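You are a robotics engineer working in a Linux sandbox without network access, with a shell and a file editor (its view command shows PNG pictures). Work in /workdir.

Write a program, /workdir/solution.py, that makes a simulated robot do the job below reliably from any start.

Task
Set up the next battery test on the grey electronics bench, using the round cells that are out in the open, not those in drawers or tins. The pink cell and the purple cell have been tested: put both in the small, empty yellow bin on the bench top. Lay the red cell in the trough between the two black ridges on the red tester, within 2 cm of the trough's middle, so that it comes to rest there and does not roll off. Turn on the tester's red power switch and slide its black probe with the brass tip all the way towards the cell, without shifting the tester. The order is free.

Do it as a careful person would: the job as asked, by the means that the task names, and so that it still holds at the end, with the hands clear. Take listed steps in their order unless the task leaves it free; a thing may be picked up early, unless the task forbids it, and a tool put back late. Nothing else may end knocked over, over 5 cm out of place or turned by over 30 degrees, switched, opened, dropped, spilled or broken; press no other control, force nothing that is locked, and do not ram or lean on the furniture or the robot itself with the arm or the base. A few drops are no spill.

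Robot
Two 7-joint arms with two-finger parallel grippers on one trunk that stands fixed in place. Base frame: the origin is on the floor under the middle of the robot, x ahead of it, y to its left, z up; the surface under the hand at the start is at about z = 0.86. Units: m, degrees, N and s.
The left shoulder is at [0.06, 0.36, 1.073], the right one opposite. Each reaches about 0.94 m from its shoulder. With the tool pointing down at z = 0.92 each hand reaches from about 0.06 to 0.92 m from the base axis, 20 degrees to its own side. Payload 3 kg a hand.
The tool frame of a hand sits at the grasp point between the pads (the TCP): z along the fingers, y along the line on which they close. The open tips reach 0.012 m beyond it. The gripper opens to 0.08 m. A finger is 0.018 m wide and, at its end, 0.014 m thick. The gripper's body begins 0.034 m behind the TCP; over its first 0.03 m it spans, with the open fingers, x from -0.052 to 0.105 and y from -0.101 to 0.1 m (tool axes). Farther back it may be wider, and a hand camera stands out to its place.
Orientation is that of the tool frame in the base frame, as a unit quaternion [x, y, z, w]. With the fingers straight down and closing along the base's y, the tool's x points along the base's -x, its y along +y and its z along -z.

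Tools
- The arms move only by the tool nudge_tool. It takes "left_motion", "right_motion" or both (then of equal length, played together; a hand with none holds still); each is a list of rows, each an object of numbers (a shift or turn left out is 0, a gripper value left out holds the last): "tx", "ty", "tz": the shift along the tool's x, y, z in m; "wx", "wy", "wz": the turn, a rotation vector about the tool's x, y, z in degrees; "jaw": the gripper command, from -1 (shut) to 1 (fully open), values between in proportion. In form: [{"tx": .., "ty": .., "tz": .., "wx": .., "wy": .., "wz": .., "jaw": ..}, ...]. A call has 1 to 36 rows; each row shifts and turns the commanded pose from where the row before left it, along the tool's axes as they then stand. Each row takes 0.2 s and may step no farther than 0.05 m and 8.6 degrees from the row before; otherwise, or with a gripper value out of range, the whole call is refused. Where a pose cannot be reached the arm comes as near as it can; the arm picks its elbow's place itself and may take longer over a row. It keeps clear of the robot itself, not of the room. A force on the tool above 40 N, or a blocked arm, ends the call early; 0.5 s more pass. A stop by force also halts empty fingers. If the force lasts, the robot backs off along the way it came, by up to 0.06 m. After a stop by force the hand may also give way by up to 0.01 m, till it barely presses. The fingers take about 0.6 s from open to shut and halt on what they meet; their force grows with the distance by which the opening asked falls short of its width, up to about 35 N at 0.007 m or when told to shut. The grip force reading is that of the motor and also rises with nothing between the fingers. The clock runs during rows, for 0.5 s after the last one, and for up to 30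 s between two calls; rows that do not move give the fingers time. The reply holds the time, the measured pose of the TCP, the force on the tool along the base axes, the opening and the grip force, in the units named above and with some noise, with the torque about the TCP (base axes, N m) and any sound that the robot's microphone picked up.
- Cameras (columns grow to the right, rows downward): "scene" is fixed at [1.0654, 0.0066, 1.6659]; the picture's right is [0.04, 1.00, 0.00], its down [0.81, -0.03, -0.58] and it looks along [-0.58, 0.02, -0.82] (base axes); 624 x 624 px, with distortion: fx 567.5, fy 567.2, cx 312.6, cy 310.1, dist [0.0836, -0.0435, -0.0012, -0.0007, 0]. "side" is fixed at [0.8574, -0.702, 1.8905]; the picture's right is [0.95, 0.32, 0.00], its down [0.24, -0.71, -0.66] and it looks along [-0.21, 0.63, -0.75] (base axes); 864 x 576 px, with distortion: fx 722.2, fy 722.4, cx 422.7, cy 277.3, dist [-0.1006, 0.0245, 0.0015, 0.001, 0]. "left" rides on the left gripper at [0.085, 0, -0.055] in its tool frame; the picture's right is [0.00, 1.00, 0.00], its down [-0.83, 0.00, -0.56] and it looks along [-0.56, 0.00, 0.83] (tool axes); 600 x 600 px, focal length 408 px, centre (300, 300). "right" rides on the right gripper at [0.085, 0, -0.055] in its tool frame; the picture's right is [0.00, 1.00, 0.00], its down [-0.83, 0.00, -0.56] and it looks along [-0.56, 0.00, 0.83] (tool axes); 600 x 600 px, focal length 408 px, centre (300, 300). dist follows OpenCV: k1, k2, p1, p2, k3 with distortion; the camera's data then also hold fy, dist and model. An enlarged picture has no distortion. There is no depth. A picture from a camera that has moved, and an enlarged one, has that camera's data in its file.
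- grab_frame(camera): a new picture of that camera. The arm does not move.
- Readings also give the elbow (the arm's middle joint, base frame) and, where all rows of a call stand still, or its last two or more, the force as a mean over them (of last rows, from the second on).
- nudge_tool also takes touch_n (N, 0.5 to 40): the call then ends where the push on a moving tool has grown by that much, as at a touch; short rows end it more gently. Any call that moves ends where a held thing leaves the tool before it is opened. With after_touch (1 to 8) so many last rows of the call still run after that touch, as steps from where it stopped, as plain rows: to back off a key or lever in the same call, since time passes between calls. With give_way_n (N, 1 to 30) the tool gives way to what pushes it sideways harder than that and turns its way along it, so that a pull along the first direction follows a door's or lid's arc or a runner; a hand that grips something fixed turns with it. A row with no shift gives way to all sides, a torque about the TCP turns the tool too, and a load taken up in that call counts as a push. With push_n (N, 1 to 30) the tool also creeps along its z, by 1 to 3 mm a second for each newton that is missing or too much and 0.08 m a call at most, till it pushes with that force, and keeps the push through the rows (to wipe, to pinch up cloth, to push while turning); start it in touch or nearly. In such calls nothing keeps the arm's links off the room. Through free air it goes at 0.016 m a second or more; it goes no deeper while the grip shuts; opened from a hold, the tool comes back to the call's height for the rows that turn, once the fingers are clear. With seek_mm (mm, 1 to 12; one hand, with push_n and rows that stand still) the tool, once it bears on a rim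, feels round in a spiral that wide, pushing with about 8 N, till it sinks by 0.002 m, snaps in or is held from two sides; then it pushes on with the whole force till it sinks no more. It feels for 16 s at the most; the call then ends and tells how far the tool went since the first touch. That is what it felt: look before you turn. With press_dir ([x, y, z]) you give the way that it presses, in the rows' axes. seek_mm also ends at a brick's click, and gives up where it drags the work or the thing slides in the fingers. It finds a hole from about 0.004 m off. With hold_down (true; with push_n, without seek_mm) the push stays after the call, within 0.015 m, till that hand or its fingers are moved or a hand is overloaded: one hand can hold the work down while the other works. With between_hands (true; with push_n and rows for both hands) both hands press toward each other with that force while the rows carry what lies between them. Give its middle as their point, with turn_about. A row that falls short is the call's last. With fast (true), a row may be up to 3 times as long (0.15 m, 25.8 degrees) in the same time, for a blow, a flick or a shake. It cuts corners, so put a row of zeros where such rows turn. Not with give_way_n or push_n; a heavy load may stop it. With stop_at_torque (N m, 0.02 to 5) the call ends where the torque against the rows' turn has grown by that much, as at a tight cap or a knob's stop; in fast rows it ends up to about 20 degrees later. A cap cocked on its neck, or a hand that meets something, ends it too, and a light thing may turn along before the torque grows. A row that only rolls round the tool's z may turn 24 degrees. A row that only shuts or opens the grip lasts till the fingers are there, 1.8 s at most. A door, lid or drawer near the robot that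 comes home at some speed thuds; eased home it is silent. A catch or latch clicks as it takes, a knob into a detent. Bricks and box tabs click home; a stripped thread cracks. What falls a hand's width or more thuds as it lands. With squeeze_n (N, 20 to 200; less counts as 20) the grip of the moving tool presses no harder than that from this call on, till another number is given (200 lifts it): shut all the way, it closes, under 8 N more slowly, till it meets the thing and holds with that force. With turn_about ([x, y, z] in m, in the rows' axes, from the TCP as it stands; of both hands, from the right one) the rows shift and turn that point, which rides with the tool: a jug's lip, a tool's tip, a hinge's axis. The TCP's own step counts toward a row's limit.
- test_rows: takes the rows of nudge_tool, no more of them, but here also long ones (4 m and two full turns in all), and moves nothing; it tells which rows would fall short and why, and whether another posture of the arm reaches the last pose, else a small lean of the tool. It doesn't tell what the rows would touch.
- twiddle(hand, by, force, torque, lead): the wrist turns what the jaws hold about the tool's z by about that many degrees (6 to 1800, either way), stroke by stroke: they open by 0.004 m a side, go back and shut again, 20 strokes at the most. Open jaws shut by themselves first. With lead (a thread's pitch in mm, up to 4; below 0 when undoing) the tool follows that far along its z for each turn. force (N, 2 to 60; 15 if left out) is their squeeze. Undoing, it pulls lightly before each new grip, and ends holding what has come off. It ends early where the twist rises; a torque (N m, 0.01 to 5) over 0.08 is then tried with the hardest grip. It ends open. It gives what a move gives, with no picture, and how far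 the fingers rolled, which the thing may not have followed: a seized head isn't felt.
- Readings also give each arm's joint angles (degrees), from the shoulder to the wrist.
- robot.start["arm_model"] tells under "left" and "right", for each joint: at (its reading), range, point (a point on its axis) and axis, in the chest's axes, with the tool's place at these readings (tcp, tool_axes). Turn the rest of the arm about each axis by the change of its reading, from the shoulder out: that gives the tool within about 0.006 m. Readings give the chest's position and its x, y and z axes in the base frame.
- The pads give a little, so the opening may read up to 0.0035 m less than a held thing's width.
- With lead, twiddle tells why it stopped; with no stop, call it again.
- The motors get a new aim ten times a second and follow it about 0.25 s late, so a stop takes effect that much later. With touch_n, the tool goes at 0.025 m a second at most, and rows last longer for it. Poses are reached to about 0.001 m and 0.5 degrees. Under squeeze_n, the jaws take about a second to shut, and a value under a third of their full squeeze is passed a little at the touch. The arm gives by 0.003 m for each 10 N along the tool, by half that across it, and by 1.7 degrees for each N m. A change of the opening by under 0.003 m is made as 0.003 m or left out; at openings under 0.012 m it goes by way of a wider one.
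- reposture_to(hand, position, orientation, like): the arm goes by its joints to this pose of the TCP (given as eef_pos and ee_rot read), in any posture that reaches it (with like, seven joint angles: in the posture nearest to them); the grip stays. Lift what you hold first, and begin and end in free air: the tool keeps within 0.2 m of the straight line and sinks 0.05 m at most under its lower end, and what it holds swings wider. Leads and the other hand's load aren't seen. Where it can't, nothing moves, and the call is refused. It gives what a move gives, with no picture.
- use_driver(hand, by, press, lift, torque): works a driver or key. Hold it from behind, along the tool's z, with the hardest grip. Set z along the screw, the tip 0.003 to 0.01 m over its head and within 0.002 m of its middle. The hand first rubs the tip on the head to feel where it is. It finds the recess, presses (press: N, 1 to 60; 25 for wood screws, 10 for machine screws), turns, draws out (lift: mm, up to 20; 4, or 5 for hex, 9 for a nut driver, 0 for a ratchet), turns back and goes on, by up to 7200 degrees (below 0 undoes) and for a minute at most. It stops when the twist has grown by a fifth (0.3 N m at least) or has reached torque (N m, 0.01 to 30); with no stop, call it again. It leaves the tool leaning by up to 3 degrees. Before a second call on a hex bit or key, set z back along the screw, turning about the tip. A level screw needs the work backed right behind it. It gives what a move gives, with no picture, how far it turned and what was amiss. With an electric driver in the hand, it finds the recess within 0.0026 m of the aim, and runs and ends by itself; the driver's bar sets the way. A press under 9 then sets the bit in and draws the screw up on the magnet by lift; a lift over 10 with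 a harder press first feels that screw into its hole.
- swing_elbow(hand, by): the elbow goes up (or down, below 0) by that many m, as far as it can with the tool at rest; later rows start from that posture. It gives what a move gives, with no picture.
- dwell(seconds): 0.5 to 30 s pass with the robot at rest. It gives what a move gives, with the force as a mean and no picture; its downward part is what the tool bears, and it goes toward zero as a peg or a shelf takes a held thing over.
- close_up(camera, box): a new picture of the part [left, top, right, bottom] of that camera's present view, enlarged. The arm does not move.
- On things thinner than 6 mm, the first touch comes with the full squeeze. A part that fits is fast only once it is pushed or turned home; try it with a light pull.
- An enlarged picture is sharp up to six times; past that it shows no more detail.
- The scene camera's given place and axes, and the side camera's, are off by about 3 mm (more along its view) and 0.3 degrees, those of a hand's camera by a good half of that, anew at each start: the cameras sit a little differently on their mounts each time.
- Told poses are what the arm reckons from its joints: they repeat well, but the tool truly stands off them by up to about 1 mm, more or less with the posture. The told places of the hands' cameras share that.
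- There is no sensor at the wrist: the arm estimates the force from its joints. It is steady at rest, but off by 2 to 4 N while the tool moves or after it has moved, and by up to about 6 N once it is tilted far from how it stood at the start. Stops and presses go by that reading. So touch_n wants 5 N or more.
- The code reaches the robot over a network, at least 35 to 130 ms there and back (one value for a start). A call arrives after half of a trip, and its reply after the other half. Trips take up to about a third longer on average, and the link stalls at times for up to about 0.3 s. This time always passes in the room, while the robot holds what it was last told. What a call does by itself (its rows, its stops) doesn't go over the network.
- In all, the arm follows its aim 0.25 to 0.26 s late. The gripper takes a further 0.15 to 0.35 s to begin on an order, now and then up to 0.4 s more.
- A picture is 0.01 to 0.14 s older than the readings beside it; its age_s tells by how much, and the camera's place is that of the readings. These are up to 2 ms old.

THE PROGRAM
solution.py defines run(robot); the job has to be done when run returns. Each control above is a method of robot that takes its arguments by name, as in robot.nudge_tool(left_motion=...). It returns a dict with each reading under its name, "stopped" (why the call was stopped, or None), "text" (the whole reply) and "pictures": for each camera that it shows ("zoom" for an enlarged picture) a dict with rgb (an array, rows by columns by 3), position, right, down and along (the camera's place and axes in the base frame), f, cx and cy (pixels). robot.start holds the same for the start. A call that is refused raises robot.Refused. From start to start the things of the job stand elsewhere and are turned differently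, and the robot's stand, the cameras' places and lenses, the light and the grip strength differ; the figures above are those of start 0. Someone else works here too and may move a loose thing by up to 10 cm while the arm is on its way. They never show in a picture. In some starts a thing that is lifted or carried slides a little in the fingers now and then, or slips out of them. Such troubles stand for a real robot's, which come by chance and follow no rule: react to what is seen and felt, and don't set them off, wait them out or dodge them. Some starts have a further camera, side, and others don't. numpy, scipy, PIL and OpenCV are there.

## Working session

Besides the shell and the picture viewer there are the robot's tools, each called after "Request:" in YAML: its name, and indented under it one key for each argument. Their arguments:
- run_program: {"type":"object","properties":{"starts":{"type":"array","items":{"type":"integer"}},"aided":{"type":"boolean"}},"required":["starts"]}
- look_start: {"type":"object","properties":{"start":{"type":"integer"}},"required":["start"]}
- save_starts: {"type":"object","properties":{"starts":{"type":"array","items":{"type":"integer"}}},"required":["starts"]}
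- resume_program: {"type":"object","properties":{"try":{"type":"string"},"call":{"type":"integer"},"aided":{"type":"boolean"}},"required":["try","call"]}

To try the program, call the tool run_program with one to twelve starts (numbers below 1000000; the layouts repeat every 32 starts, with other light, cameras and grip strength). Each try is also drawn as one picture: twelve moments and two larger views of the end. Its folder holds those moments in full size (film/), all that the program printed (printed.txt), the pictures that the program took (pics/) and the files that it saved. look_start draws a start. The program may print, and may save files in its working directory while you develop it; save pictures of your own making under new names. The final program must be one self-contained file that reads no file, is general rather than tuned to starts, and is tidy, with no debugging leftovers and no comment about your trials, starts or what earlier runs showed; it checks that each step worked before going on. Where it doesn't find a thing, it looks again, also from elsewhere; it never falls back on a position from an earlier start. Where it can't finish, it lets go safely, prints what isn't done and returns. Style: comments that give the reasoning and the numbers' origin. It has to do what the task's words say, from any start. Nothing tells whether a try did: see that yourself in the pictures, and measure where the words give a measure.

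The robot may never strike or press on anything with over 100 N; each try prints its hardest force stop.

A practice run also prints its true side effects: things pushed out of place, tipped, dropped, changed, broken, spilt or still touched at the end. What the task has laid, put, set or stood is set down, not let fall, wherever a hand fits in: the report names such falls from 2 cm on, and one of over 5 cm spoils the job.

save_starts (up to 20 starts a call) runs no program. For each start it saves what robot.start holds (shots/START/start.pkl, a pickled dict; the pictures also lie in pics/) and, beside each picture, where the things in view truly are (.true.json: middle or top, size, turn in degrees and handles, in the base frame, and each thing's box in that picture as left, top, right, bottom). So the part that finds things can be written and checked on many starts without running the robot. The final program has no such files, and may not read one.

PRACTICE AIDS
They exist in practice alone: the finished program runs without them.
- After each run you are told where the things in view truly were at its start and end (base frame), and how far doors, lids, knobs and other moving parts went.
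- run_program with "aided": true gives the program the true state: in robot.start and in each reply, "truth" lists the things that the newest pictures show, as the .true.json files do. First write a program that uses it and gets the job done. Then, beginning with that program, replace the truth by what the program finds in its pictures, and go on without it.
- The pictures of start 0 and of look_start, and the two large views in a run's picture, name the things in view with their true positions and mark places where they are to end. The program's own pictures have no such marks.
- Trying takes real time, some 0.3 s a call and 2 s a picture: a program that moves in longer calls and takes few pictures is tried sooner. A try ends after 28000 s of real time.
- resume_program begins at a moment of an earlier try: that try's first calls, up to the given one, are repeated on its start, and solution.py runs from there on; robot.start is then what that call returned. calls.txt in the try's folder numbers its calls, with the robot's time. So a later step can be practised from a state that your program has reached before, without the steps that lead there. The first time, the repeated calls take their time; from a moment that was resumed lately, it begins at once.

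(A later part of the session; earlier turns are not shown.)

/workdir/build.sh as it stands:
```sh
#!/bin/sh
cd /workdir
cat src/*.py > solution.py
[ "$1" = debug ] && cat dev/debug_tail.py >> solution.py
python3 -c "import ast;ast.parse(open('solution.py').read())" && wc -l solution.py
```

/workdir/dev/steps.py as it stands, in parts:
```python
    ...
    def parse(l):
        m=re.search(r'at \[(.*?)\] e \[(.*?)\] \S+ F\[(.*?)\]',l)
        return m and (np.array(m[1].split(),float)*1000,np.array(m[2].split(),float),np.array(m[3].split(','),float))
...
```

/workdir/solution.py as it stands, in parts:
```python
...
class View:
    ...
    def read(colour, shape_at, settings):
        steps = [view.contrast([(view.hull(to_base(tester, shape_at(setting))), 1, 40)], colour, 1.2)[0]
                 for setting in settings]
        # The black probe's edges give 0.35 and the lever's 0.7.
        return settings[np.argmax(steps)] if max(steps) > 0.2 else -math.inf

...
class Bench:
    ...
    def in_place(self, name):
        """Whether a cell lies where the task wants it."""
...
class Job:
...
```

```bash
cd /workdir && cat src/6_plan.py src/7_rig.py
```

```text
# --------------------------------------------------------------------- planning
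# A grip is the held cell's middle and axis in the tool frame, and its width
# between the pads. A plan is a pose of one hand with the opening that it needs,
# and the grip that it has there or the stroke that it makes from there.
Grip = namedtuple("Grip", "centre axis width")
Plan = namedtuple("Plan", "side position axes opening grip stroke", defaults=(None, None))

# Sight and arm together err by up to about 2 mm. More room than that is
# preferred: each margin comes with a cost, where 1 is a fair price for a plan.
MARGINS, MARGIN_COSTS = (0.008, 0.005, 0.003), np.array([0.0, 0.6, 2.0])
HEADROOM = 0.0015
HOVER = 0.075       # of the hand's lowest point: over the bin's rim and the probe
MIDDLE = np.array([0.65, 0.0])      # of the bench top within the arms' easy reach
GRIP_DEPTH = 0.005  # of a cell's axis along the tool's z: the tips stay 2 mm over the bench
LETTING_GO = 0.009  # the pads open by this much: 4 mm to either side of the cell
ROLL = 0.022        # of a cell along the shut fingertips, which are 29 mm across


def alike(plan, other):
    """Whether a plan is only a small correction away from another."""
    return (plan.side == other.side and math.dist(plan.position, other.position) < 0.025
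            and angle_between(plan.axes, other.axes) < 0.3)


def swept(plan, points):
    """Points of the tool frame in the base frame, at a plan's pose and all along its stroke."""
    points = points @ plan.axes.T + plan.position
    if plan.stroke is None:
        return points
    return np.vstack([points + share * plan.stroke for share in (0, 0.25, 0.5, 0.75, 1)])


def cell_points(grip):
    """Points all over a held cell, in the tool frame."""
    across = unit(np.cross(UP, grip.axis))
    angles = np.radians(np.arange(0, 360, 30))[:, None, None]
    ring = CELL_R * (np.cos(angles) * across + np.sin(angles) * np.cross(grip.axis, across))
    return (grip.centre + ring + np.linspace(-CELL_HALF, CELL_HALF, 12)[:, None] * grip.axis).reshape(-1, 3)


def measure_grip(view, position, axes, grip):
    """How a cell lies between the pads now, which may have let it slide or turn.

    So close, highlights and print break up its colour: any edge will do for its outline."""
    def grip_at(x, z, turn):
        return Grip(np.array([x, 0, z]), Rotation.from_euler("y", turn).apply(grip.axis), grip.width)

    def outline_of(view, values):
        centre, axis, _ = grip_at(*values)
        return cell_outline(view, position + axes @ centre, axes @ axis, bare=False)

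    def merit(found):
        """Of two fits that are about as good, the one with less slip is the likelier."""
        slip = grip_at(*found.values).centre - grip.centre
        return found.quality - 4 * np.linalg.norm(slip) - 0.2 * abs(found.values[2])

    # All that the pads can hold, in steps of a few pixels.
    grid = itertools.product(np.arange(-0.028, 0.029, 0.002), np.arange(0, 0.013, 0.002),
                             np.radians(range(-30, 31, 5)))
    starts = heapq.nlargest(8, grid, key=lambda values: view.contrast(outline_of(view, values), "any", 4)[0])
    starts.append((grip.centre[0], grip.centre[2], 0))
    found = max((fit([view], "any", outline_of, start, (0.002, 0.002, 0.06), (2, 1)) for start in starts), key=merit)
    return grip_at(*found.values) if merit(found) > 0.47 else grip     # a right fit has 0.55 to 0.8


class Relief:
    """The bench's height map, widened by each of the margins; all room beside other plans is taken."""

    def __init__(self, bench, without=(), beside=()):
        heights = bench.heights(without)
        for plan, part in itertools.product(beside, HAND):
            paint(heights, swept(plan, part), bench.z + 1)
        self.layers = np.dstack([cv2.dilate(heights, disc(margin)) for margin in MARGINS])
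        self.z = bench.z

    def lifts(self, plan, holding):
        """For each margin, how far the hand must rise from its plan to pass over everything."""
        points = hand_points(plan.grip.width if plan.grip else plan.opening, plan.opening)
        heights = points @ plan.axes[2] + plan.position[2]
        # Grey parts of up to 2 cm aren't charted: all but the fingers stay above them.
        least = self.z + 0.022 - heights[points[:, 2] < -0.034 + 1e-6].min()
        if holding:
            points = np.vstack([points, cell_points(plan.grip)])
        points = swept(plan, points)
        return np.maximum((on_map(self.layers, points) - points[:, 2:]).max(0) + HEADROOM, max(least, 0))

    def ranked(self, options, fair_lift, most_lift, holding=False):
        """Yield (cost, plan) for the options that fit, cheapest first, each lifted as it needs.

        An option is (cost, plan). Checking only adds to a cost, so an option is
        checked only when nothing cheaper is left."""
        queue = [(cost + strain(*plan[:3]), number, False, plan)
                 for number, (cost, plan) in enumerate(options)]
        heapq.heapify(queue)
        while queue and queue[0][0] < math.inf:
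            cost, number, checked, plan = heapq.heappop(queue)
            if checked:
                yield cost, plan
                continue
            lifts = self.lifts(plan, holding)
            costs = np.where(lifts <= most_lift, MARGIN_COSTS + (lifts / fair_lift) ** 2, math.inf)
            plan = plan._replace(position=plan.position + lifts[costs.argmin()] * UP)
            if strain(*hover(plan, self.z)[:3]) < math.inf:
                heapq.heappush(queue, (cost + costs.min(), number, True, plan))


def hang(axes):
    """How far the open hand, or a cell in it, reaches below the TCP."""
    points = np.vstack(HAND + fingers(0, FULL_OPENING / 2) + [[(x, 0, 0.018) for x in (-0.035, 0.035)]])
    return -(points @ axes[2]).min()


def hover(plan, bench_z):
    """The same plan, raised till the hand and a held cell are above all things."""
    rise = bench_z + HOVER - plan.position[2] + hang(plan.axes)
    return plan._replace(position=plan.position + max(rise, 0.025) * UP)


def pick_options(cell):
    """Ways to take a cell: by its sides, or by its ends where a wall is in the way of the hand.

    For a cell that lies askew to the wall, the hand is twisted about the vertical."""
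    ways = []       # cost, grip, tilt and twist in degrees, opening
    for lean, offset in itertools.product((0, -8, -15, 10, 20, 30), (0, -0.008, 0.008, -0.016, 0.016)):
        axis = leaning(math.radians(lean))
        grip = Grip(GRIP_DEPTH * UP + offset * axis, axis, 2 * CELL_R)
        cost = (lean / 25) ** 2 + (offset / 0.014) ** 2
        ways += [(cost + (tilt / 8) ** 2 + narrow, grip, tilt, 0, opening)
                 for tilt in (0, -7, 7) for narrow, opening in ((0, 0.036), (0.7, 0.027))]
        # Shutting turns the cell into line. Beyond 50 degrees the pads would meet its ends.
        ways += [(cost + 5 + (twist / 20) ** 2, grip, 0, twist, 0.03 + 0.001 * abs(twist))
                 for twist in range(-50, 51, 10) if offset == 0 and abs(lean) < 20]
    for tilt, offset, twist in itertools.product(range(-30, 31, 10), (0, -0.006, 0.006), range(-18, 19, 6)):
        # With an end's middle 13 mm off their own, the pads still cover 4 mm of its face.
        if abs(offset) + CELL_HALF * math.sin(math.radians(abs(twist))) < 0.013:
            grip = Grip(np.array([offset, 0, GRIP_DEPTH]), np.array([0.0, 1.0, 0.0]), 2 * CELL_HALF)
            ways.append((6 + (tilt / 20) ** 2 + abs(offset) / 0.002 + (twist / 10) ** 2, grip, tilt, twist, 0.078))
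    for side, (heading, pitch) in itertools.product(SIDES, ((cell[3], -cell[4]), (cell[3] + math.pi, cell[4]))):
        for cost, grip, tilt, twist, opening in ways:
            axes = attitude(grip.axis, heading + math.radians(twist), math.radians(tilt), pitch)
            yield cost, Plan(side, cell[:3] - axes @ grip.centre, axes, opening, grip)


def place_options(side, grip, spots, tilts):
    """Ways to lay the held cell on one of the spots, each (cost, middle, heading).

    Pitching the cell lets a leaning hand stand more upright."""
    for turn, tilt, pitch in itertools.product((0, math.pi), tilts, (0, -7, 7, -14, 14)):
        unturned = attitude(grip.axis, turn, math.radians(tilt), math.radians(pitch))
        for cost, middle, heading in spots:
            axes = turn_z(heading) @ unturned
            yield (cost + (tilt / 25) ** 2 + (pitch / 10) ** 2,
                   Plan(side, middle - axes @ grip.centre, axes, grip.width + LETTING_GO, grip))


def plan_place(bench, relief, goal, side, grip, detour=lambda plan: 0):
    """(cost, plan) for laying a cell in the "bin", in the trough of the "tester" or on the "bench".

    The hand is longer than the bin, and must tilt to reach the trough, so the
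    cell is let go a little above its bed: that height is the plan's main cost."""
    if goal != "bench" and grip.width > 2 * CELL_R:
        return math.inf, None       # by its ends a cell may be held askew, so it needs the open bench
    if goal == "tester":
        pose, tilts = bench.things["tester"], range(-36, 37, 4)
        # The trough's middle leaves the cell 8 mm to the end plate and 13 to the probe's tip.
        spots = [(abs(y) / 0.005, (TROUGH[0], TROUGH[1] + y, DECK + CELL_R), math.pi / 2)
                 for y in (0, -0.003, -0.006)]
    elif goal == "bin":
        pose, tilts = bench.things["bin"], (0, -7, 7, -14, 14)
        # Best across the bin near one end, which leaves the other end to the next cell.
        spots = [(1 - abs(y) / 0.028, (x, y, BIN_FLOOR + CELL_R), heading) for heading, xs, ys in (
            (0, (0,), (0, -0.014, 0.014, -0.028, 0.028)),
            (math.pi / 2, (0, -0.008, 0.008), (0, -0.02, 0.02))) for x in xs for y in ys]
    else:
        pose, tilts = np.append(MIDDLE, (bench.z, 0, 0)), (0,)
        # Best in the open, with room for the hand's half width all round to take it anew.
        room = MAP_STEP * cv2.distanceTransform((bench.heights() < bench.z + 0.01).astype(np.uint8), cv2.DIST_L2, 3)
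        spots = [(math.hypot(x, y) / 0.2 + max(0.11 - on_map(room, MIDDLE + (x, y)), 0) / 0.02,
                  (x, y, CELL_R), heading)
                 for x in np.arange(-0.08, 0.09, 0.04) for y in np.arange(-0.28, 0.29, 0.04)
                 for heading in (0, math.pi / 2) if bench.support(to_base(pose, (x, y, 0))) == "bench"]
    spots = [(cost, to_base(pose, middle), pose[3] + heading) for cost, middle, heading in spots]
    options = ((cost + detour(plan), plan) for cost, plan in place_options(side, grip, spots, tilts))
    # The most lift is just enough to lay one cell on another.
    return next(relief.ranked(options, 0.010, 0.020, holding=True), (math.inf, None))


def plan_pick(bench, relief, name, detour):
    """The cheapest way to take a cell, counting the way to lay it down from that grip.

    If no grip serves for both, it is the cheapest one: the cell can then be
    laid in the open and taken anew."""
    cell = bench.things[name]
    options = ((cost + detour(plan), plan) for cost, plan in pick_options(cell))
    best, least, tried = None, math.inf, set()
    for cost, plan in relief.ranked(options, 0.003, 0.0045):
        # Laying a cell down costs about 1 at best.
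        if cost + 1 > least or (len(tried) > 8 and least < math.inf):
            break
        kind = (plan.side, *plan.grip.centre, *plan.grip.axis)
        if kind not in tried:
            tried.add(kind)
            plan = plan._replace(grip=plan.grip._replace(centre=(cell[:3] - plan.position) @ plan.axes))
            total = cost + plan_place(bench, relief, GOALS[name], plan.side, plan.grip)[0]
            if best is None or total < least:
                best, least = plan, total
    return best


def lowest_corner(axes, opening):
    return min(np.vstack(fingers(opening, opening)), key=lambda corner: corner @ axes[2])


def plan_roll(bench, relief, name, detour):
    """A way to roll a hemmed-in cell aside under the flat of the shut fingertips, or None.

    The cell starts under the leading finger, and goes half as far as the hand."""
    cell, heights, options = bench.things[name], bench.heights(without=[name]), []
    if cell[4] or bench.support(cell[:3]) != "bench":
        return None
    for way in (-1, 1):
        # Ahead it needs room to be taken, and to stay well away from the bench's edge.
        ahead = surface(corners((0, way * (CELL_R + ROLL), CELL_HALF, ROLL, 0, 0)), 0.002)
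        if on_map(heights, to_base(cell, ahead)).max() > bench.z + CELL_R:
            continue
        for side, turn, lean in itertools.product(SIDES, (-1, 1), (0, -8, 10, 20, 30)):
            # The trailing finger is raised by 6 degrees, clear of a cell behind.
            axes = attitude(leaning(math.radians(lean)), cell[3] + (turn < 0) * math.pi, -turn * way * 0.1)
            across = -turn * way * ROLL / 2
            start = lowest_corner(axes, 0) * (1, 0, 1) + (0, across, 0)
            stroke = ROLL * way * frame(cell)[:, 1] + 2 * across * axes[:, 1]
            plan = Plan(side, cell[:3] + CELL_R * UP - axes @ start, axes, 0, stroke=stroke)
            options.append(((lean / 25) ** 2 + detour(plan), plan))
    return next(relief.ranked(options, 0.003, 0.001), (math.inf, None))[1]


def plan_touch(bench, relief, side, touches, stroke=None):
    """The plan that brings an edge of the fingertips to a spot of the tester.

    Each of the touches is (cost, attitude, spot, opening, edge in the tool frame or None for the
    lowest). An attitude is (swing, lean, tilt) in degrees: the hands lean away from each other
    with their cameras outward, and swing or tilt toward the robot as the reach asks."""
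    tester, options = bench.things["tester"], []
    for cost, angles, spot, opening, edge in touches:
        swing, lean, tilt = np.radians(angles)
        axes = attitude(leaning(-lean), tester[3] + SIDES[side] * (math.pi / 2 + swing), -SIDES[side] * tilt)
        position = to_base(tester, spot) - axes @ (lowest_corner(axes, opening) if edge is None else edge)
        options.append((cost, Plan(side, position, axes, opening, stroke=stroke)))
    plan = next(relief.ranked(options, 0.003, 0.002), (math.inf, None))[1]
    if plan is None:
        raise NoRoom(f"the {side} hand doesn't fit in at the tester")
    return plan


def plan_push(bench, control):
    """The right hand's way to work a control, with half of its press as the way that the hand may go."""
    touches = [(cost + (more / 10) ** 2 + (tilt / (25 if tilt > 0 else 10)) ** 2,
                (swing, lean + more, tilt), control.spot, opening, edge)
               for more in (0, -6, 6) for tilt in range(-24, 37, 4)
               for cost, swing, lean, opening, edge in control.ways]
    stroke = frame(bench.things["tester"]) @ (control.stroke + np.divide(control.press, 2))
    return plan_touch(bench, Relief(bench, [control.part]), "right", touches, stroke)


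def plan_hold(bench, pushes):
    """The left hand's way to press on the bare deck, beside the right hand's pushes.

    The nearer the tester's middle it presses, the less leverage a stiff switch has to turn
    the tester. There the hand needs to be open, with its upper finger beyond the cell. On a
    far tester it reaches only the strip in front of the display, leaning well toward its shoulder."""
    attitudes = [(((lean - 28) / 10) ** 2 + (tilt / 25) ** 2, (0, lean, tilt))
                 for lean in (28, 22, 32) for tilt in range(0, 37, 4)]
    attitudes += [(3 + (lean / 40) ** 2, (swing, lean, tilt))
                  for swing in (45, 60, 75, 90) for lean in (32, 40, 45, 50) for tilt in (4, 12)]
    spots = [(0, -0.008, 0.025), (2, -0.008, 0.04), (3, -0.046, 0.02), (5, -0.046, 0.045), (12, -0.046, 0.06)]
    touches = [(price + cost + opening / 0.05, angles, (x, y, DECK), opening, None) for price, angles in attitudes
               for cost, x, y in spots for opening in (0, 0.03, 0.04, 0.05, 0.06, FULL_OPENING)]
    return plan_touch(bench, Relief(bench, beside=pushes), "left", touches)


def plan_view(spot, height, holding, detour):
    """A pose from which a hand's camera looks straight down on a spot, or None."""
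    # The fingers hide the picture's lower third, and a held cell nearly half:
    # the spot goes this many focal lengths above its middle.
    plans, ahead = [], 0.33 if holding else 0.1
    for side, heading in itertools.product(SIDES, np.radians(range(0, 360, 15))):
        axes = attitude(leaning(CAMERA_SLANT), heading)
        camera = spot + height * (UP - ahead * turn_z(heading)[:, 0])
        plans.append(Plan(side, camera - axes @ CAMERA, axes, FULL_OPENING))
    costs = [strain(*plan[:3]) + detour(plan) for plan in plans]
    return plans[np.argmin(costs)] if min(costs) < math.inf else None


# ------------------------------------------------------------- moving and looking
class Rig:
    """The robot, moved to poses of the base frame."""

    def __init__(self, robot):
        self.robot, self.readings = robot, robot.start
        # Rows count from the pose last commanded, not from the one reached.
        self.aims = {side: self.pose(side) for side in SIDES}
        self.mounts = {side: CAMERA for side in SIDES}      # each hand camera's place, tool frame

    def pose(self, side):
        return (np.array(self.readings[side + "_eef_pos"], float),
                Rotation.from_quat(self.readings[side + "_ee_rot"]).as_matrix())

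    def opening(self, side):
        return self.readings[side + "_opening"]

    def nudge(self, side, rows, **options):
        """Play rows; returns whether they ran to their end."""
        self.readings = self.robot.nudge_tool(**{side + "_motion": rows}, **options)
        if self.readings["stopped"]:
            self.aims[side] = self.pose(side)
        return not self.readings["stopped"]

    def set_jaw(self, side, opening):
        return self.nudge(side, [{"jaw": 2 * opening / FULL_OPENING - 1}])

    def line(self, side, position, axes, step=0.035):
        """Poses on the straight way to a pose, turning the way that the last joint allows."""
        start, start_axes = self.aims[side]
        normal = np.cross(start_axes[:, 2], axes[:, 2])
        swing = normal / np.sinc(math.acos(min(start_axes[:, 2] @ axes[:, 2], 1)) / math.pi)
        rest = (Rotation.from_rotvec(swing).as_matrix() @ start_axes).T @ axes
        twist = math.atan2(rest[1, 0], rest[0, 0])
        by_joint = SIDES[side] * math.radians(self.readings[side + "_joint angles"][6]
                                              - posture(side, position, axes)[1])
        twist += 2 * math.pi * round((by_joint - twist) / (2 * math.pi))
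        count = 1 + int(max(np.linalg.norm(position - start) / step,
                            math.hypot(np.linalg.norm(swing), twist) / math.radians(8)))
        return [(start + share * (position - start),
                 Rotation.from_rotvec(share * swing).as_matrix() @ start_axes @ turn_z(share * twist))
                for share in np.arange(1, count + 1) / count]

    def follow(self, side, path, opening=None, **options):
        """Move through poses and come to rest; returns whether nothing stopped the hand."""
        path = path + path[-1:]
        for first in range(0, len(path), 36):
            poses, rows = [self.aims[side]] + path[first:first + 36], []
            for (start, start_axes), (end, end_axes) in zip(poses, poses[1:]):
                turn = np.degrees(Rotation.from_matrix(start_axes.T @ end_axes).as_rotvec())
                steps = np.append((end - start) @ start_axes, turn).tolist()
                rows.append(dict(zip(("tx", "ty", "tz", "wx", "wy", "wz"), steps)))
            if opening is not None:
                rows[0]["jaw"] = 2 * opening / FULL_OPENING - 1
            self.aims[side] = poses[-1]
            if not self.nudge(side, rows, **options):
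                return False
        return True

    def shift(self, side, by, step=0.035, **options):
        position, axes = self.aims[side]
        return self.follow(side, self.line(side, position + by, axes, step), **options)

    def on_aim(self, side):
        """Whether the free hand is where it was sent; if not, its aim is taken from where it is."""
        (position, axes), (aim, aim_axes) = self.pose(side), self.aims[side]
        # Twice what the arm is said to miss a pose by.
        if np.linalg.norm(position - aim) < 0.002 and angle_between(axes, aim_axes) < math.radians(1):
            return True
        self.aims[side] = position, axes
        return False

    def rise(self, side, floor):
        """Go straight up till all of the hand is above the level floor."""
        position, axes = self.aims[side]
        lacking = floor + hang(axes) - position[2]
        return lacking < 0.003 or self.shift(side, lacking * UP, 0.02)

    def travel(self, plan, floor, opening=None):
        """Go to a pose in free air, with all of the hand above the level floor on the way.

        At a limit of its reach the arm stays short, which matters only when it is to come down."""
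        def way():
            return [(position + max(floor + hang(axes) - position[2], 0) * UP, axes)
                    for position, axes in self.line(plan.side, plan.position, plan.axes)]

        for _ in range(2):
            if not (self.rise(plan.side, floor) and self.follow(plan.side, way(), opening)):
                raise Trouble(f"the {plan.side} hand was stopped on its way: {self.readings['stopped']}")
            if self.on_aim(plan.side):
                break

    def calibrate(self, side, picture):
        """Find how a hand's camera sits on its mount from where it sees the open pads."""
        position, axes = self.pose(side)
        view = View(picture, position + axes @ CAMERA)
        pads = [(PAD + (0, (self.opening(side) - FULL_OPENING) / 2, 0)) * (1, y, 1) for y in (-1, 1)]
        found = fit([view], "dark",
                    lambda view, error: [(view.project(position + (pad - error) @ axes.T), 1, 80) for pad in pads],
                    np.zeros(3), [0.0012] * 3, (10, 5, 2.5, 1.2))
        # The pads' edges give 0.4 against the grey bench; a mount is off by some 2 mm.
        if found.quality > 0.25 and np.linalg.norm(found.values) < 0.008:
            self.mounts[side] = CAMERA + found.values

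    def view(self, camera, picture=None):
        """All that a camera sees, in a new picture unless one is given."""
        picture = picture or self.robot.grab_frame(camera=camera)["pictures"][camera]
        if camera not in SIDES:
            return View(picture)
        # The camera is rigid with the fingers; its told place wanders by a millimetre against them.
        position, axes = self.pose(camera)
        return View(picture, position + axes @ self.mounts[camera])

    def past_fingers(self, side, view):
        """A view, blind where a hand's fingers are."""
        position, axes = self.pose(side)
        for part in fingers(self.opening(side), self.opening(side)):
            view = view.behind(position + part @ axes.T)
        return view

    def look(self, camera, picture=None):
        """What a camera sees of the bench."""
        view = self.view(camera, picture)
        return self.past_fingers(camera, view) if camera in SIDES else view
```

```bash
cd /workdir && cat src/8_job.py; cat dev/resume_tail.py; cat dev/fault_tail.py; cat dev/debug_tail.py
```

```text
# ---------------------------------------------------------------------- the job
SURVEY_HEIGHT = 0.40                        # of the camera: it shows 0.6 m of bench at 1 mm a pixel
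CLOSE_HEIGHT = 0.24                         # the tester then fills half the picture
TOUCH_N = 8                                 # twice the force reading's error in motion
HOLD_N = 30                                 # the most that push_n gives; the switch takes up to 12 N
MOST_TRIES = 5

# A control is pushed with an edge of a fingertip; each of its ways is (cost, swing, lean,
# opening, that edge in the tool frame). All but the first are for a bin that stands close by.
# The edge comes down on a spot 4 mm short of the part, and its stroke leads to the part's end
# stop. The arm gives 1 mm for each 2 to 3 N, so a further press of 10 to 15 N takes the part
# home. The lever then leans away and is pressed down as much as ahead, which also holds the
# tester. Beyond "home" a control counts as done: the lever ends at 25 degrees, and the probe
# meets the cell after 19 mm.
Control = namedtuple("Control", "part ways spot stroke press home")
CONTROLS = {
    "switch": Control(
        part=LEVER_SWEEP,
        ways=[(0, 0, 20, 0, (0, -FINGER, TIP_Z)),
              (2, 0, 20, FULL_OPENING, (0, -FULL_OPENING / 2 - FINGER, TIP_Z))],
        spot=(PIVOT[0] - 0.019, PIVOT[1], DECK + 0.015),
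        stroke=(0.024, 0, 0.003), press=(0.004, 0, -0.009), home=math.radians(21)),
    "probe": Control(
        part=PROBE,
        ways=[(0, 0, 20, 0, (-0.009, 0, 0.009)),
              (4, 45, 30, 0, (-0.009, FINGER, 0.009)),
              (4, -45, -25, 0, (-0.009, -FINGER, 0.009))],
        spot=(PROBE[0], PROBE[1] - PROBE[3] - 0.0055, DECK + 0.024),
        stroke=(0, 0.023, 0), press=(0, 0.003, 0), home=0.0175),
}


class Job:
    def __init__(self, robot):
        self.rig, self.bench = Rig(robot), Bench()
        self.side = "left"                  # the hand at work
        self.held, self.grip = None, None   # the cell in that hand
        self.parked = set()
        self.blocked = []                   # plans that the hand couldn't carry out
        self.doubted = []                   # places where a close look missed a thing
        self.unset = list(CONTROLS)         # the controls that haven't been seen home
        self.tries = Counter()

    # ---- getting about
    def detour(self, plan):
        """A cost for changing hands or turning one far, which keeps a plan once it is
        begun, and for doing again what was blocked before."""
        cost = 4 * sum(alike(plan, other) for other in self.blocked)
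        if plan.side != self.side:
            return math.inf if self.held else cost + 1
        position, axes = self.rig.aims[plan.side]
        angle = angle_between(axes, plan.axes)
        return cost + 0.15 * angle + min(3 * angle, 0.3) + min(30 * math.dist(position[:2], plan.position[:2]), 0.2)

    def park(self, side):
        if side not in self.parked:
            plan = Plan(side, PARKING * (1, SIDES[side], 1), attitude(leaning(0), math.pi), None)
            self.rig.travel(plan, self.bench.z + HOVER)
            self.parked.add(side)

    def travel(self, plan, alone=True):
        if alone:
            self.park("left" if plan.side == "right" else "right")
        self.side = plan.side
        self.parked.discard(plan.side)
        self.rig.travel(plan, self.bench.z + HOVER, None if self.held else plan.opening)

    def approach(self, target, plan_of, without=()):
        """Hover over a plan's pose, and plan anew from what is seen there till the plan stands."""
        last = None
        for _ in range(5):
            relief = Relief(self.bench, without)
            plan = plan_of(relief)
            if plan is None:
                raise NoRoom("the hand doesn't fit in")
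            above = hover(plan, self.bench.z)
            self.travel(above)
            if last and alike(above, last):
                return plan
            view = self.look()
            seen = self.bench.update(view, set(THINGS) - {self.held})
            if target in THINGS and target not in seen:
                self.confirm(view, target)
            last = above
        raise Trouble(f"the {title(target)} doesn't stay where it is")

    def lower(self, plan):
        """Come down from the hover, slowly enough to stop at a touch."""
        if math.dist(self.rig.pose(plan.side)[0][:2], plan.position[:2]) < 0.01:
            self.rig.follow(plan.side, self.rig.line(plan.side, plan.position, plan.axes, 0.005), touch_n=TOUCH_N)
        # A touch on the last millimetres is that of the bench, or of a cell with its bed.
        if math.dist(self.rig.pose(plan.side)[0], plan.position) > 0.004:
            self.blocked.append(plan)
            raise Trouble(f"the hand didn't get down: {self.rig.readings['stopped'] or 'out of reach'}")

    # ---- looking
    def get_bearings(self):
        """Calibrate the hands' cameras, take the first pictures' word for where to look,
        and check the bench's height."""
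        pictures = self.rig.robot.start["pictures"]
        for side in SIDES:
            self.rig.calibrate(side, pictures[side])
        self.bench.things = self.glance(THINGS, pictures)
        view = self.look_down(self.bench.things.get("tester", MIDDLE), CLOSE_HEIGHT)
        if view is not None:
            self.bench.check_height(view)

    def glance(self, names, pictures):
        """Rough poses of things in the pictures of any cameras."""
        rough, seen = Bench(self.bench.z, self.bench.things), set()
        for camera, picture in pictures.items():
            if set(names) - seen:
                seen |= rough.update(self.rig.look(camera, picture), set(names) - seen, share=0.6)
        return {name: pose for name, pose in rough.things.items() if name in seen}

    def look(self):
        """What the working hand's camera sees of the bench; a held cell's grip is measured anew."""
        view, (position, axes) = self.rig.view(self.side), self.rig.pose(self.side)
        if self.held:
            self.check_hold()
            self.grip = measure_grip(view, position, axes, self.grip)
            view = view.behind(position + cell_points(self.grip) @ axes.T)
        return self.rig.past_fingers(self.side, view)

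    def look_down(self, spot, height):
        plan = plan_view(np.array([spot[0], spot[1], self.bench.z]), height, self.held, self.detour)
        if plan is None:
            return None
        self.travel(plan)
        return self.look()

    def lookouts(self, missing):
        """Spots to look down on, one after the other, while the set of missing things dwindles."""
        things = self.bench.things
        places = [things[name][:2] for name in missing if name in things] or [MIDDLE]
        middle = (np.min(places, 0) + np.max(places, 0)) / 2
        yield middle
        yield from (things[name] for name in THINGS if name in missing and name in things)
        if "bin" in things:
            yield things["bin"]     # from aside, its walls hide a part of its floor
        fixed = {camera: None for camera in self.rig.robot.start["pictures"] if camera not in SIDES}
        yield from self.glance(missing, fixed).values()
        for offset in ((0, 0.25), (0, -0.25), (0.18, 0.1), (0.18, -0.1), (-0.15, 0)):
            yield middle + offset

    def survey(self):
        """Find things afresh from above, each of them wholly in view, and forget those that aren't.

        A cell in the hand blocks half of the view: then only its goal is looked for."""
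        missing, views = {GOALS[self.held]} if self.held else set(THINGS), []
        for spot in self.lookouts(missing):
            view = self.look_down(spot, SURVEY_HEIGHT)
            if view is not None:
                views.append(view)
                missing -= self.bench.update(view, missing)
            if not missing:
                break
        for name in missing:
            self.bench.things.pop(name, None)
        if not self.held:
            self.bench.chart_clutter(views)

    def confirm(self, view, name):
        """Check that a thing is still in its place. Where a survey has found it
        again after such a doubt, it is the view that is poor."""
        place = self.bench.things[name][:2]
        if not (self.bench.confirms(view, name) or any(math.dist(place, other) < 0.004 for other in self.doubted)):
            self.doubted.append(place)
            raise Trouble(f"the {title(name)} isn't where it was")

    def require(self, *names):
        for name in names:
            if name not in self.bench.things:
                raise Trouble(f"the {title(name)} wasn't found")

    # ---- moving a cell
    def holding(self):
        # The pads give by about 1 mm, and by 3.5 at the most.
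        return abs(self.rig.opening(self.side) - self.grip.width + 0.001) < 0.005

    def check_hold(self):
        if not self.holding():
            raise Trouble("the cell has slipped out of the hand")

    def pick(self, name):
        self.require(name)
        plan = self.approach(name, lambda relief: plan_pick(self.bench, relief, name, self.detour),
                             without=[name, "floor"])
        self.lower(plan)
        self.rig.set_jaw(plan.side, 0)
        self.grip = plan.grip
        if not self.holding():
            self.rig.set_jaw(plan.side, plan.opening)
            self.blocked.append(plan)
            raise Trouble("the fingers didn't shut on the cell")
        self.held = name
        del self.bench.things[name]

    def roll(self, name):
        plan = self.approach(name, lambda relief: plan_roll(self.bench, relief, name, self.detour), without=CELLS)
        self.lower(plan)
        # The arm's give turns 2 mm into some 7 N on the cell.
        self.rig.shift(plan.side, -0.002 * UP)
        self.rig.shift(plan.side, plan.stroke, 0.003)

    def place(self, goal):
        plan = self.approach(goal, lambda relief: plan_place(self.bench, relief, goal, self.side, self.grip,
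                                                             self.detour)[1])
        self.lower(plan)
        self.check_hold()
        self.let_go()

    def let_go(self):
        self.rig.set_jaw(self.side, self.grip.width + LETTING_GO)
        self.held = None
        # Along the fingers first, as a tilted one may still be under the cell's flank.
        self.rig.shift(self.side, -0.012 * self.rig.aims[self.side][1][:, 2])

    def move_cell(self, name):
        self.require(GOALS[name])
        if not self.held:
            try:
                self.pick(name)
            except NoRoom:
                self.roll(name)
                return
        # From a grip that doesn't suit its goal, the cell is laid in the open to be taken anew.
        suits = plan_place(self.bench, Relief(self.bench), GOALS[name], self.side, self.grip)[1]
        self.place(GOALS[name] if suits else "bench")

    # ---- the tester's controls
    def inspect_tester(self):
        """See from close above where the tester stands and which controls aren't home."""
        view = self.look_down(self.bench.things["tester"], CLOSE_HEIGHT)
        if view is None or "tester" not in self.bench.update(view, THINGS):
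            raise Trouble("the tester isn't where it was")
        settings = read_controls(view, self.bench.things["tester"])
        self.unset = [name for name, control in CONTROLS.items() if settings[name] < control.home]

    def push(self, name, plan):
        self.travel(hover(plan, self.bench.z), alone=False)
        self.lower(plan)
        turn = turn_z(self.bench.things["tester"][3])
        # A control that fell short before is stiff: further tries press half as hard again.
        stroke, press = turn @ CONTROLS[name].stroke, turn @ CONTROLS[name].press * (1.5 if self.tries[name] else 1)
        self.tries[name] += 1
        if self.rig.shift("right", stroke, 0.002):
            self.rig.shift("right", press, 0.002)
        self.rig.shift("right", -press - 0.004 * unit(stroke))

    def work_controls(self):
        self.require("tester")
        self.inspect_tester()
        if not self.bench.in_place("red"):
            raise Trouble("the probe would bar the trough to the red cell")
        if not self.unset:
            return
        pushes = {name: plan_push(self.bench, control) for name, control in CONTROLS.items()}
        plan = plan_hold(self.bench, pushes.values())
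        # The right hand watches from over the switch while the left one takes hold.
        self.travel(hover(pushes["switch"], self.bench.z))
        self.travel(hover(plan, self.bench.z), alone=False)
        self.confirm(self.rig.look("right"), "tester")
        self.lower(plan._replace(position=plan.position + 0.002 * UP))
        try:
            # Pressing straight down, the outstretched arm also shoves ahead with a third of that
            # force, the same way as the switch is pushed. Aimed a little back, it pulls by some 4 N.
            press = unit((-0.25, -0.1, -1)) @ plan.axes
            self.rig.nudge("left", [{"tx": 0.0}] * 8, push_n=HOLD_N, hold_down=True, press_dir=press.tolist())
            if self.rig.readings["left_ft_force"][2] < HOLD_N / 2:
                raise Trouble("the left hand doesn't bear on the tester")
            self.confirm(self.rig.past_fingers("left", self.rig.look("right")), "tester")
            for name in self.unset:
                self.push(name, pushes[name])
        finally:
            self.rig.rise("right", self.bench.z + HOVER)
            # To press, the left hand was sent some 25 mm into the tester.
            self.rig.shift("left", 0.06 * UP, 0.015)
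            self.rig.on_aim("left")
        self.inspect_tester()

    # ---- all of it
    def undone(self):
        return [name for name in CELLS if not self.bench.in_place(name)] + ["controls"] * bool(self.unset)

    def next_step(self):
        """A held cell comes first and the controls after the red cell; a step that failed waits for the others."""
        steps = [self.held] if self.held else self.undone()
        ready = [step for step in steps if step != "controls" or "red" not in steps]
        return min((step for step in ready if self.tries[step] < MOST_TRIES),
                   key=lambda step: self.tries[step], default=None)

    def attempt(self, action, *args):
        """Do something; returns whether that went without trouble."""
        try:
            action(*args)
            return True
        except (Trouble, self.rig.robot.Refused) as trouble:
            print(f"{' '.join((action.__name__.replace('_', ' '),) + args)}: {trouble}")
            for side in SIDES:
                self.rig.on_aim(side)
            if self.held and not self.holding():
                self.held = None
            return False

    def work(self):
        """Each step is checked by the survey after it, which also shows what has been moved meanwhile."""
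        self.attempt(self.get_bearings)
        while any(self.attempt(self.survey) for _ in range(3)):
            step = self.next_step()
            if step is None:
                return
            self.tries[step] += 1
            if step == "controls":
                self.attempt(self.work_controls)
            else:
                self.attempt(self.move_cell, step)

    def set_down(self):
        """The last resort for a held cell: straight down till it touches."""
        self.rig.shift(self.side, (self.bench.z - self.rig.pose(self.side)[0][2]) * UP, 0.005, touch_n=TOUCH_N)
        self.let_go()

    def finish(self):
        if self.held and not self.attempt(self.place, "bench") and self.held:
            self.attempt(self.set_down)
        for side in SIDES:
            self.attempt(self.park, side)
        undone = [title(name) for name in CELLS if not self.bench.in_place(name)] + self.unset
        print("Not done: " + ", ".join(undone) if undone else "The test is set up.")


def run(robot):
    job = Job(robot)
    job.work()
    job.finish()


_run1 = run
def run(robot):
    class R:
        Refused, nudge_tool, grab_frame = robot.Refused, staticmethod(robot.nudge_tool), staticmethod(robot.grab_frame)
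    start = dict(robot.nudge_tool(left_motion=[{"jaw": 1}], right_motion=[{"jaw": 1}]))
    start["pictures"] = {c: robot.grab_frame(camera=c)["pictures"][c] for c in ("scene", "left", "right")}
    R.start = start
    _run1(R)


# ======================================================================= faults
_rng = np.random.default_rng(int(_time.time()))
_DONE = set()
_MODE = "@MODE@"


def _offset(job, name, tag):
    if ("off", tag) in _DONE or "off" not in _MODE:
        return
    _DONE.add(("off", tag))
    a, d = _rng.uniform(0, 2 * math.pi), _rng.uniform(0.02, 0.09)
    job.bench.things[name] = job.bench.things[name] + (d * math.cos(a), d * math.sin(a), 0, _rng.uniform(-0.2, 0.2), 0)
    print(f"  FAULT {name} believed {d * 1000:.0f} mm off ({tag})")


_pick0, _place0, _work0 = Job.pick, Job.place, Job.work_controls
def _pick(self, name):
    if name in self.bench.things:
        _offset(self, name, name)
    return _pick0(self, name)
def _place(self, goal):
    if goal != "bench":
        _offset(self, goal, goal + self.held)
    return _place0(self, goal)
def work_controls(self):
    _offset(self, "tester", "controls")
    return _work0(self)
Job.pick, Job.place, Job.work_controls = _pick, _place, work_controls

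_nudge0 = _Spy.nudge_tool
def _nudge(self, **k):
    job = _STATE["job"]
    key = "left_motion" if "left_motion" in k else "right_motion"
    rows = k[key]
    if "drop" in _MODE and job.held and ("drop", job.held) not in _DONE and "touch_n" not in k:
        first = ("rise", job.held) not in _DONE
        _DONE.add(("rise", job.held))
        if (first and _rng.random() < 0.35) or (not first and len(rows) > 4):
            _DONE.add(("drop", job.held))
            i = 0 if first else int(_rng.integers(0, len(rows) - 4))
            rows = [dict(r) for r in rows[:i + 4]]
            rows[i]["jaw"] = -0.2
            print(f"  FAULT {job.held} let fall at row {i} of {len(k[key])}", "rising" * first)
            _nudge0(self, **{**k, key: rows})
            r = dict(_nudge0(self, **{key: [{"jaw": -1}]}))
            r["stopped"] = "the thing has left the tool"
            return r
    return _nudge0(self, **k)
_Spy.nudge_tool = _nudge


# ======================================================================= debug
import pickle as _pickle, time as _time
np.set_printoptions(precision=4, suppress=True, linewidth=200)
_LOG = []
_STATE = {"truth": [], "n": 0, "t0": _time.time()}


class _Spy:
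    def __init__(self, robot):
        self._r, self.start, self.Refused = robot, robot.start, robot.Refused
        self.last = robot.start
        _STATE["truth"] = robot.start.get("truth", [])

    def nudge_tool(self, **k):
        _STATE["n"] += 1
        r = self.last = self._r.nudge_tool(**k)
        side = "left" if "left_motion" in k else "right"
        aim = _STATE["rig"].aims[side]
        e = (np.array(r[side + "_eef_pos"]) - aim[0]) * 1000
        a = math.degrees(angle_between(aim[1], Rotation.from_quat(r[side + "_ee_rot"]).as_matrix()))
        o = {x: y for x, y in k.items() if "motion" not in x and x != "press_dir"}
        print(f"  #{_STATE['n']} t{r['time_s']:.0f} {side[0]} {len(k[side + '_motion'])}r {o or ''} at {aim[0]} e {e.round(1)} {a:.1f}d F{r[side + '_ft_force']} op {r[side + '_opening']} j7 {r[side + '_joint angles'][6]}", r["stopped"] or "")
        return r

    def grab_frame(self, **k):
        _STATE["n"] += 1
        r = self._r.grab_frame(**k)
        if "truth" in r:
            _STATE["truth"] = r["truth"]
        import inspect
        why = "/".join(f.function for f in inspect.stack()[2:6] if not f.function.startswith("_") and f.function != "<module>")
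        print(f"  #{_STATE['n']} picture {k['camera']} {why} real {_time.time() - _STATE['t0']:.0f}s")
        job = _STATE["job"]
        pic = dict(r["pictures"][k["camera"]])
        pic["rgb"] = cv2.imencode(".png", np.asarray(pic["rgb"], np.uint8))[1]
        _LOG.append(dict(n=_STATE["n"], why=why, camera=k["camera"], picture=pic, truth=r.get("truth"),
                         readings={x: y for x, y in self.last.items() if x.startswith(("left", "right"))},
                         mounts=dict(job.rig.mounts), things=dict(job.bench.things),
                         held=job.held and (job.held, tuple(job.grip))))
        return r


def _true(name, pose):
    key = {"bin": "bin", "tester": "cell tester"}.get(name, "lithium cell")
    ts = [t for t in _STATE["truth"] if t["name"] in (key, "parts bin" if name == "bin" else key)]
    if not ts:
        return ""
    t = min(ts, key=lambda t: np.linalg.norm(np.array(t.get("centre", t.get("top")))[:2] - pose[:2]))
    c = np.array(t.get("centre", t.get("top")))
    yaw = (math.degrees(pose[3]) - t.get("yaw", 0) + (90 if name == "tester" else 0) + 90) % 180 - 90
    return f"err {((pose[:3] - c) * 1000)[:3 if name in CELLS else 2].round(1)} {yaw:.1f}d"


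_update = Bench.update
def _update_spy(self, view, names, *a, **k):
    seen = _update(self, view, names, *a, **k)
    for name in THINGS:
        if name in seen:
            f = self.refine(view, name, self.things[name])
            print(f"     {name} {self.things[name][:3]} {math.degrees(self.things[name][3]):.0f} q{f.quality:.2f} s{f.seen:.2f} {_true(name, self.things[name])}")
    return seen
Bench.update = _update_spy


def _show(plan):
    z = plan.axes[:, 2]
    g = plan.grip and f"grip {plan.grip.centre * 1000} lean {math.degrees(math.asin(plan.grip.axis[2])):.0f} w {plan.grip.width}"
    return f"{plan.side} {plan.position} z {z.round(2)} x {plan.axes[:, 0].round(2)} op {plan.opening:.3f} {g} posture {np.round(posture(*plan[:3]), 3)}"


_lower = Job.lower
def _lower_spy(self, plan):
    print("  LOWER", _show(plan))
    return _lower(self, plan)
Job.lower = _lower_spy

_measure = measure_grip
def measure_grip(view, p, R, grip):
    g = _measure(view, p, R, grip)
    c = p + R @ g.centre
    ts = [t for t in _STATE["truth"] if t["name"] == "lithium cell"]
    true = ts and ((min((np.array(t["centre"]) for t in ts), key=lambda q: np.linalg.norm(q - c)) - p) @ R * 1000).round(1)
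    lean = lambda g: math.degrees(math.asin(g.axis[2]))
    print(f"     in hand {(g.centre * 1000).round(1)} lean {lean(g):.1f} true {true} was {(grip.centre * 1000).round(1)} {lean(grip):.1f}", "KEPT" * (g is grip))
    return g

_confirms = Bench.confirms
def _confirms_spy(self, view, name):
    f = self.refine(view, name, self.things[name])
    print(f"     confirm {name} q{f.quality:.2f} s{f.seen:.2f} d {((f.values - self.things[name])[:2] * 1000).round(1)} {_true(name, self.things[name])}")
    return _confirms(self, view, name)
Bench.confirms = _confirms_spy

_read = read_controls
def read_controls(view, tester):
    r = _read(view, tester)
    print(f"     CONTROLS {math.degrees(r['switch']):.0f} deg {r['probe'] * 1000:.2f} mm")
    return r

_init = Job.__init__
def _init_spy(self, robot):
    _init(self, robot)
    _STATE["job"], _STATE["rig"] = self, self.rig
Job.__init__ = _init_spy

_trouble = Trouble.__init__
def _trouble_spy(self, *a):
    print("  RAISE", *a)
    _trouble(self, *a)
Trouble.__init__ = _trouble_spy

_run = run
def run(robot):
    try:
        _run(_Spy(robot))
    finally:
        _pickle.dump(_LOG, open("log.pkl", "wb"))
        print(" " * 2600, "calls", _STATE["n"], "real", round(_time.time() - _STATE["t0"]))
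```

```bash
cd /workdir && tail -60 runs/025_start12/calls.txt | cut -c1-160; grep -n "picture\|RAISE\|FAULT\|Not done" runs/025_start12/printed.txt | cut -c1-140 | tail -80; tail -30 solution.py
```

```text
179 385.9 s nudge_tool
180 385.9 s grab_frame
181 389.0 s nudge_tool
182 389.1 s grab_frame
183 391.3 s nudge_tool
184 391.4 s grab_frame
185 394.1 s nudge_tool
186 394.1 s grab_frame
187 394.5 s grab_frame
188 394.9 s grab_frame
189 397.7 s nudge_tool
190 397.7 s grab_frame
191 401.8 s nudge_tool
192 401.9 s grab_frame
193 407.3 s nudge_tool
194 412.6 s nudge_tool
195 412.6 s grab_frame
196 418.4 s nudge_tool
197 423.7 s nudge_tool
198 423.7 s grab_frame
199 427.2 s nudge_tool
200 428.1 s nudge_tool
201 428.2 s grab_frame
202 430.8 s nudge_tool
203 430.9 s grab_frame
204 433.6 s nudge_tool
205 433.6 s grab_frame
206 434.0 s grab_frame
207 434.4 s grab_frame
208 437.5 s nudge_tool
209 437.6 s grab_frame
210 441.6 s nudge_tool
211 441.6 s grab_frame
212 447.0 s nudge_tool
213 452.3 s nudge_tool
214 452.4 s grab_frame
215 458.2 s nudge_tool
216 463.5 s nudge_tool
217 463.5 s grab_frame
218 467.0 s nudge_tool
219 467.0 s grab_frame
220 469.3 s nudge_tool
221 469.4 s grab_frame
222 472.3 s nudge_tool
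223 472.3 s grab_frame
224 472.7 s grab_frame
225 473.2 s grab_frame
226 476.5 s nudge_tool
227 476.5 s grab_frame
228 480.6 s nudge_tool
229 480.6 s grab_frame
230 485.7 s nudge_tool
231 491.1 s nudge_tool
232 491.1 s grab_frame
233 496.9 s nudge_tool
234 502.1 s nudge_tool
235 502.1 s grab_frame
236 505.7 s nudge_tool
237 505.7 s grab_frame
238 511.5 s nudge_tool
153:  #95 picture side look/glance/lookouts/survey real 280s
155:  #97 picture right look/look_down/survey/attempt real 285s
157:  #99 picture right look/look_down/survey/attempt real 291s
160:  #102 picture left look/look_down/survey/attempt real 305s
163:  #105 picture right look/look_down/survey/attempt real 321s
166:  #108 picture right look/look_down/survey/attempt real 328s
167:  RAISE the red cell wasn't found
170:  #110 picture right look/look_down/survey/attempt real 332s
176:  #112 picture right look/look_down/survey/attempt real 338s
177:  #113 picture scene look/glance/lookouts/survey real 340s
178:  #114 picture side look/glance/lookouts/survey real 342s
181:  #117 picture right look/look_down/survey/attempt real 348s
183:  #119 picture right look/look_down/survey/attempt real 354s
186:  #122 picture left look/look_down/survey/attempt real 368s
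189:  #125 picture right look/look_down/survey/attempt real 383s
191:  #127 picture right look/look_down/survey/attempt real 388s
192:  RAISE the hand doesn't fit in
193:  RAISE the hand doesn't fit in
196:  #129 picture right look/look_down/survey/attempt real 393s
202:  #131 picture right look/look_down/survey/attempt real 399s
203:  #132 picture scene look/glance/lookouts/survey real 400s
204:  #133 picture side look/glance/lookouts/survey real 402s
206:  #135 picture right look/look_down/survey/attempt real 407s
208:  #137 picture right look/look_down/survey/attempt real 414s
211:  #140 picture left look/look_down/survey/attempt real 430s
214:  #143 picture right look/look_down/survey/attempt real 443s
217:  #146 picture right look/look_down/survey/attempt real 450s
218:  RAISE the red cell wasn't found
221:  #148 picture right look/look_down/survey/attempt real 454s
227:  #150 picture right look/look_down/survey/attempt real 459s
228:  #151 picture scene look/glance/lookouts/survey real 460s
229:  #152 picture side look/glance/lookouts/survey real 462s
231:  #154 picture right look/look_down/survey/attempt real 466s
233:  #156 picture right look/look_down/survey/attempt real 472s
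236:  #159 picture left look/look_down/survey/attempt real 484s
239:  #162 picture right look/look_down/survey/attempt real 496s
241:  #164 picture right look/look_down/survey/attempt real 502s
242:  RAISE the hand doesn't fit in
243:  RAISE the hand doesn't fit in
246:  #166 picture right look/look_down/survey/attempt real 506s
252:  #168 picture right look/look_down/survey/attempt real 511s
253:  #169 picture scene look/glance/lookouts/survey real 512s
254:  #170 picture side look/glance/lookouts/survey real 514s
256:  #172 picture right look/look_down/survey/attempt real 518s
258:  #174 picture right look/look_down/survey/attempt real 523s
261:  #177 picture left look/look_down/survey/attempt real 535s
264:  #180 picture right look/look_down/survey/attempt real 547s
266:  #182 picture right look/look_down/survey/attempt real 552s
267:  RAISE the red cell wasn't found
270:  #184 picture right look/look_down/survey/attempt real 555s
276:  #186 picture right look/look_down/survey/attempt real 560s
277:  #187 picture scene look/glance/lookouts/survey real 562s
278:  #188 picture side look/glance/lookouts/survey real 563s
280:  #190 picture right look/look_down/survey/attempt real 567s
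282:  #192 picture right look/look_down/survey/attempt real 573s
285:  #195 picture left look/look_down/survey/attempt real 585s
288:  #198 picture right look/look_down/survey/attempt real 598s
291:  #201 picture right look/look_down/survey/attempt real 603s
292:  RAISE the hand doesn't fit in
293:  RAISE the hand doesn't fit in
296:  #203 picture right look/look_down/survey/attempt real 607s
302:  #205 picture right look/look_down/survey/attempt real 612s
303:  #206 picture scene look/glance/lookouts/survey real 613s
304:  #207 picture side look/glance/lookouts/survey real 615s
306:  #209 picture right look/look_down/survey/attempt real 619s
308:  #211 picture right look/look_down/survey/attempt real 625s
311:  #214 picture left look/look_down/survey/attempt real 637s
314:  #217 picture right look/look_down/survey/attempt real 652s
316:  #219 picture right look/look_down/survey/attempt real 657s
317:  RAISE the red cell wasn't found
320:  #221 picture right look/look_down/survey/attempt real 661s
326:  #223 picture right look/look_down/survey/attempt real 666s
327:  #224 picture scene look/glance/lookouts/survey real 668s
328:  #225 picture side look/glance/lookouts/survey real 670s
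330:  #227 picture right look/look_down/survey/attempt real 675s
332:  #229 picture right look/look_down/survey/attempt real 680s
335:  #232 picture left look/look_down/survey/attempt real 693s
338:  #235 picture right look/look_down/survey/attempt real 708s
340:  #237 picture right look/look_down/survey/attempt real 713s
342:Not done: purple cell, red cell, switch, probe

_init = Job.__init__
def _init_spy(self, robot):
    _init(self, robot)
    _STATE["job"], _STATE["rig"] = self, self.rig
Job.__init__ = _init_spy

_trouble = Trouble.__init__
def _trouble_spy(self, *a):
    print("  RAISE", *a)
    _trouble(self, *a)
Trouble.__init__ = _trouble_spy

_run = run
def run(robot):
    try:
        _run(_Spy(robot))
    finally:
        _pickle.dump(_LOG, open("log.pkl", "wb"))
        print(" " * 2600, "calls", _STATE["n"], "real", round(_time.time() - _STATE["t0"]))


_run1 = run
def run(robot):
    class R:
        Refused, nudge_tool, grab_frame = robot.Refused, staticmethod(robot.nudge_tool), staticmethod(robot.grab_frame)
    start = dict(robot.nudge_tool(left_motion=[{"jaw": 1}], right_motion=[{"jaw": 1}]))
    start["pictures"] = {c: robot.grab_frame(camera=c)["pictures"][c] for c in ("scene", "left", "right")}
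    R.start = start
    _run1(R)
```

```bash
cd /workdir && cat > dev/nored_tail.py <<'EOF'


THINGS = ("bin", "tester", "pink", "purple")
Job.undone = lambda self: [name for name in ("pink", "purple") if not self.bench.in_place(name)]
EOF
./build.sh debug && cat dev/resume_tail.py dev/nored_tail.py >> solution.py && python3 -c "import ast;ast.parse(open('solution.py').read())"
```

```text
1559 solution.py
```

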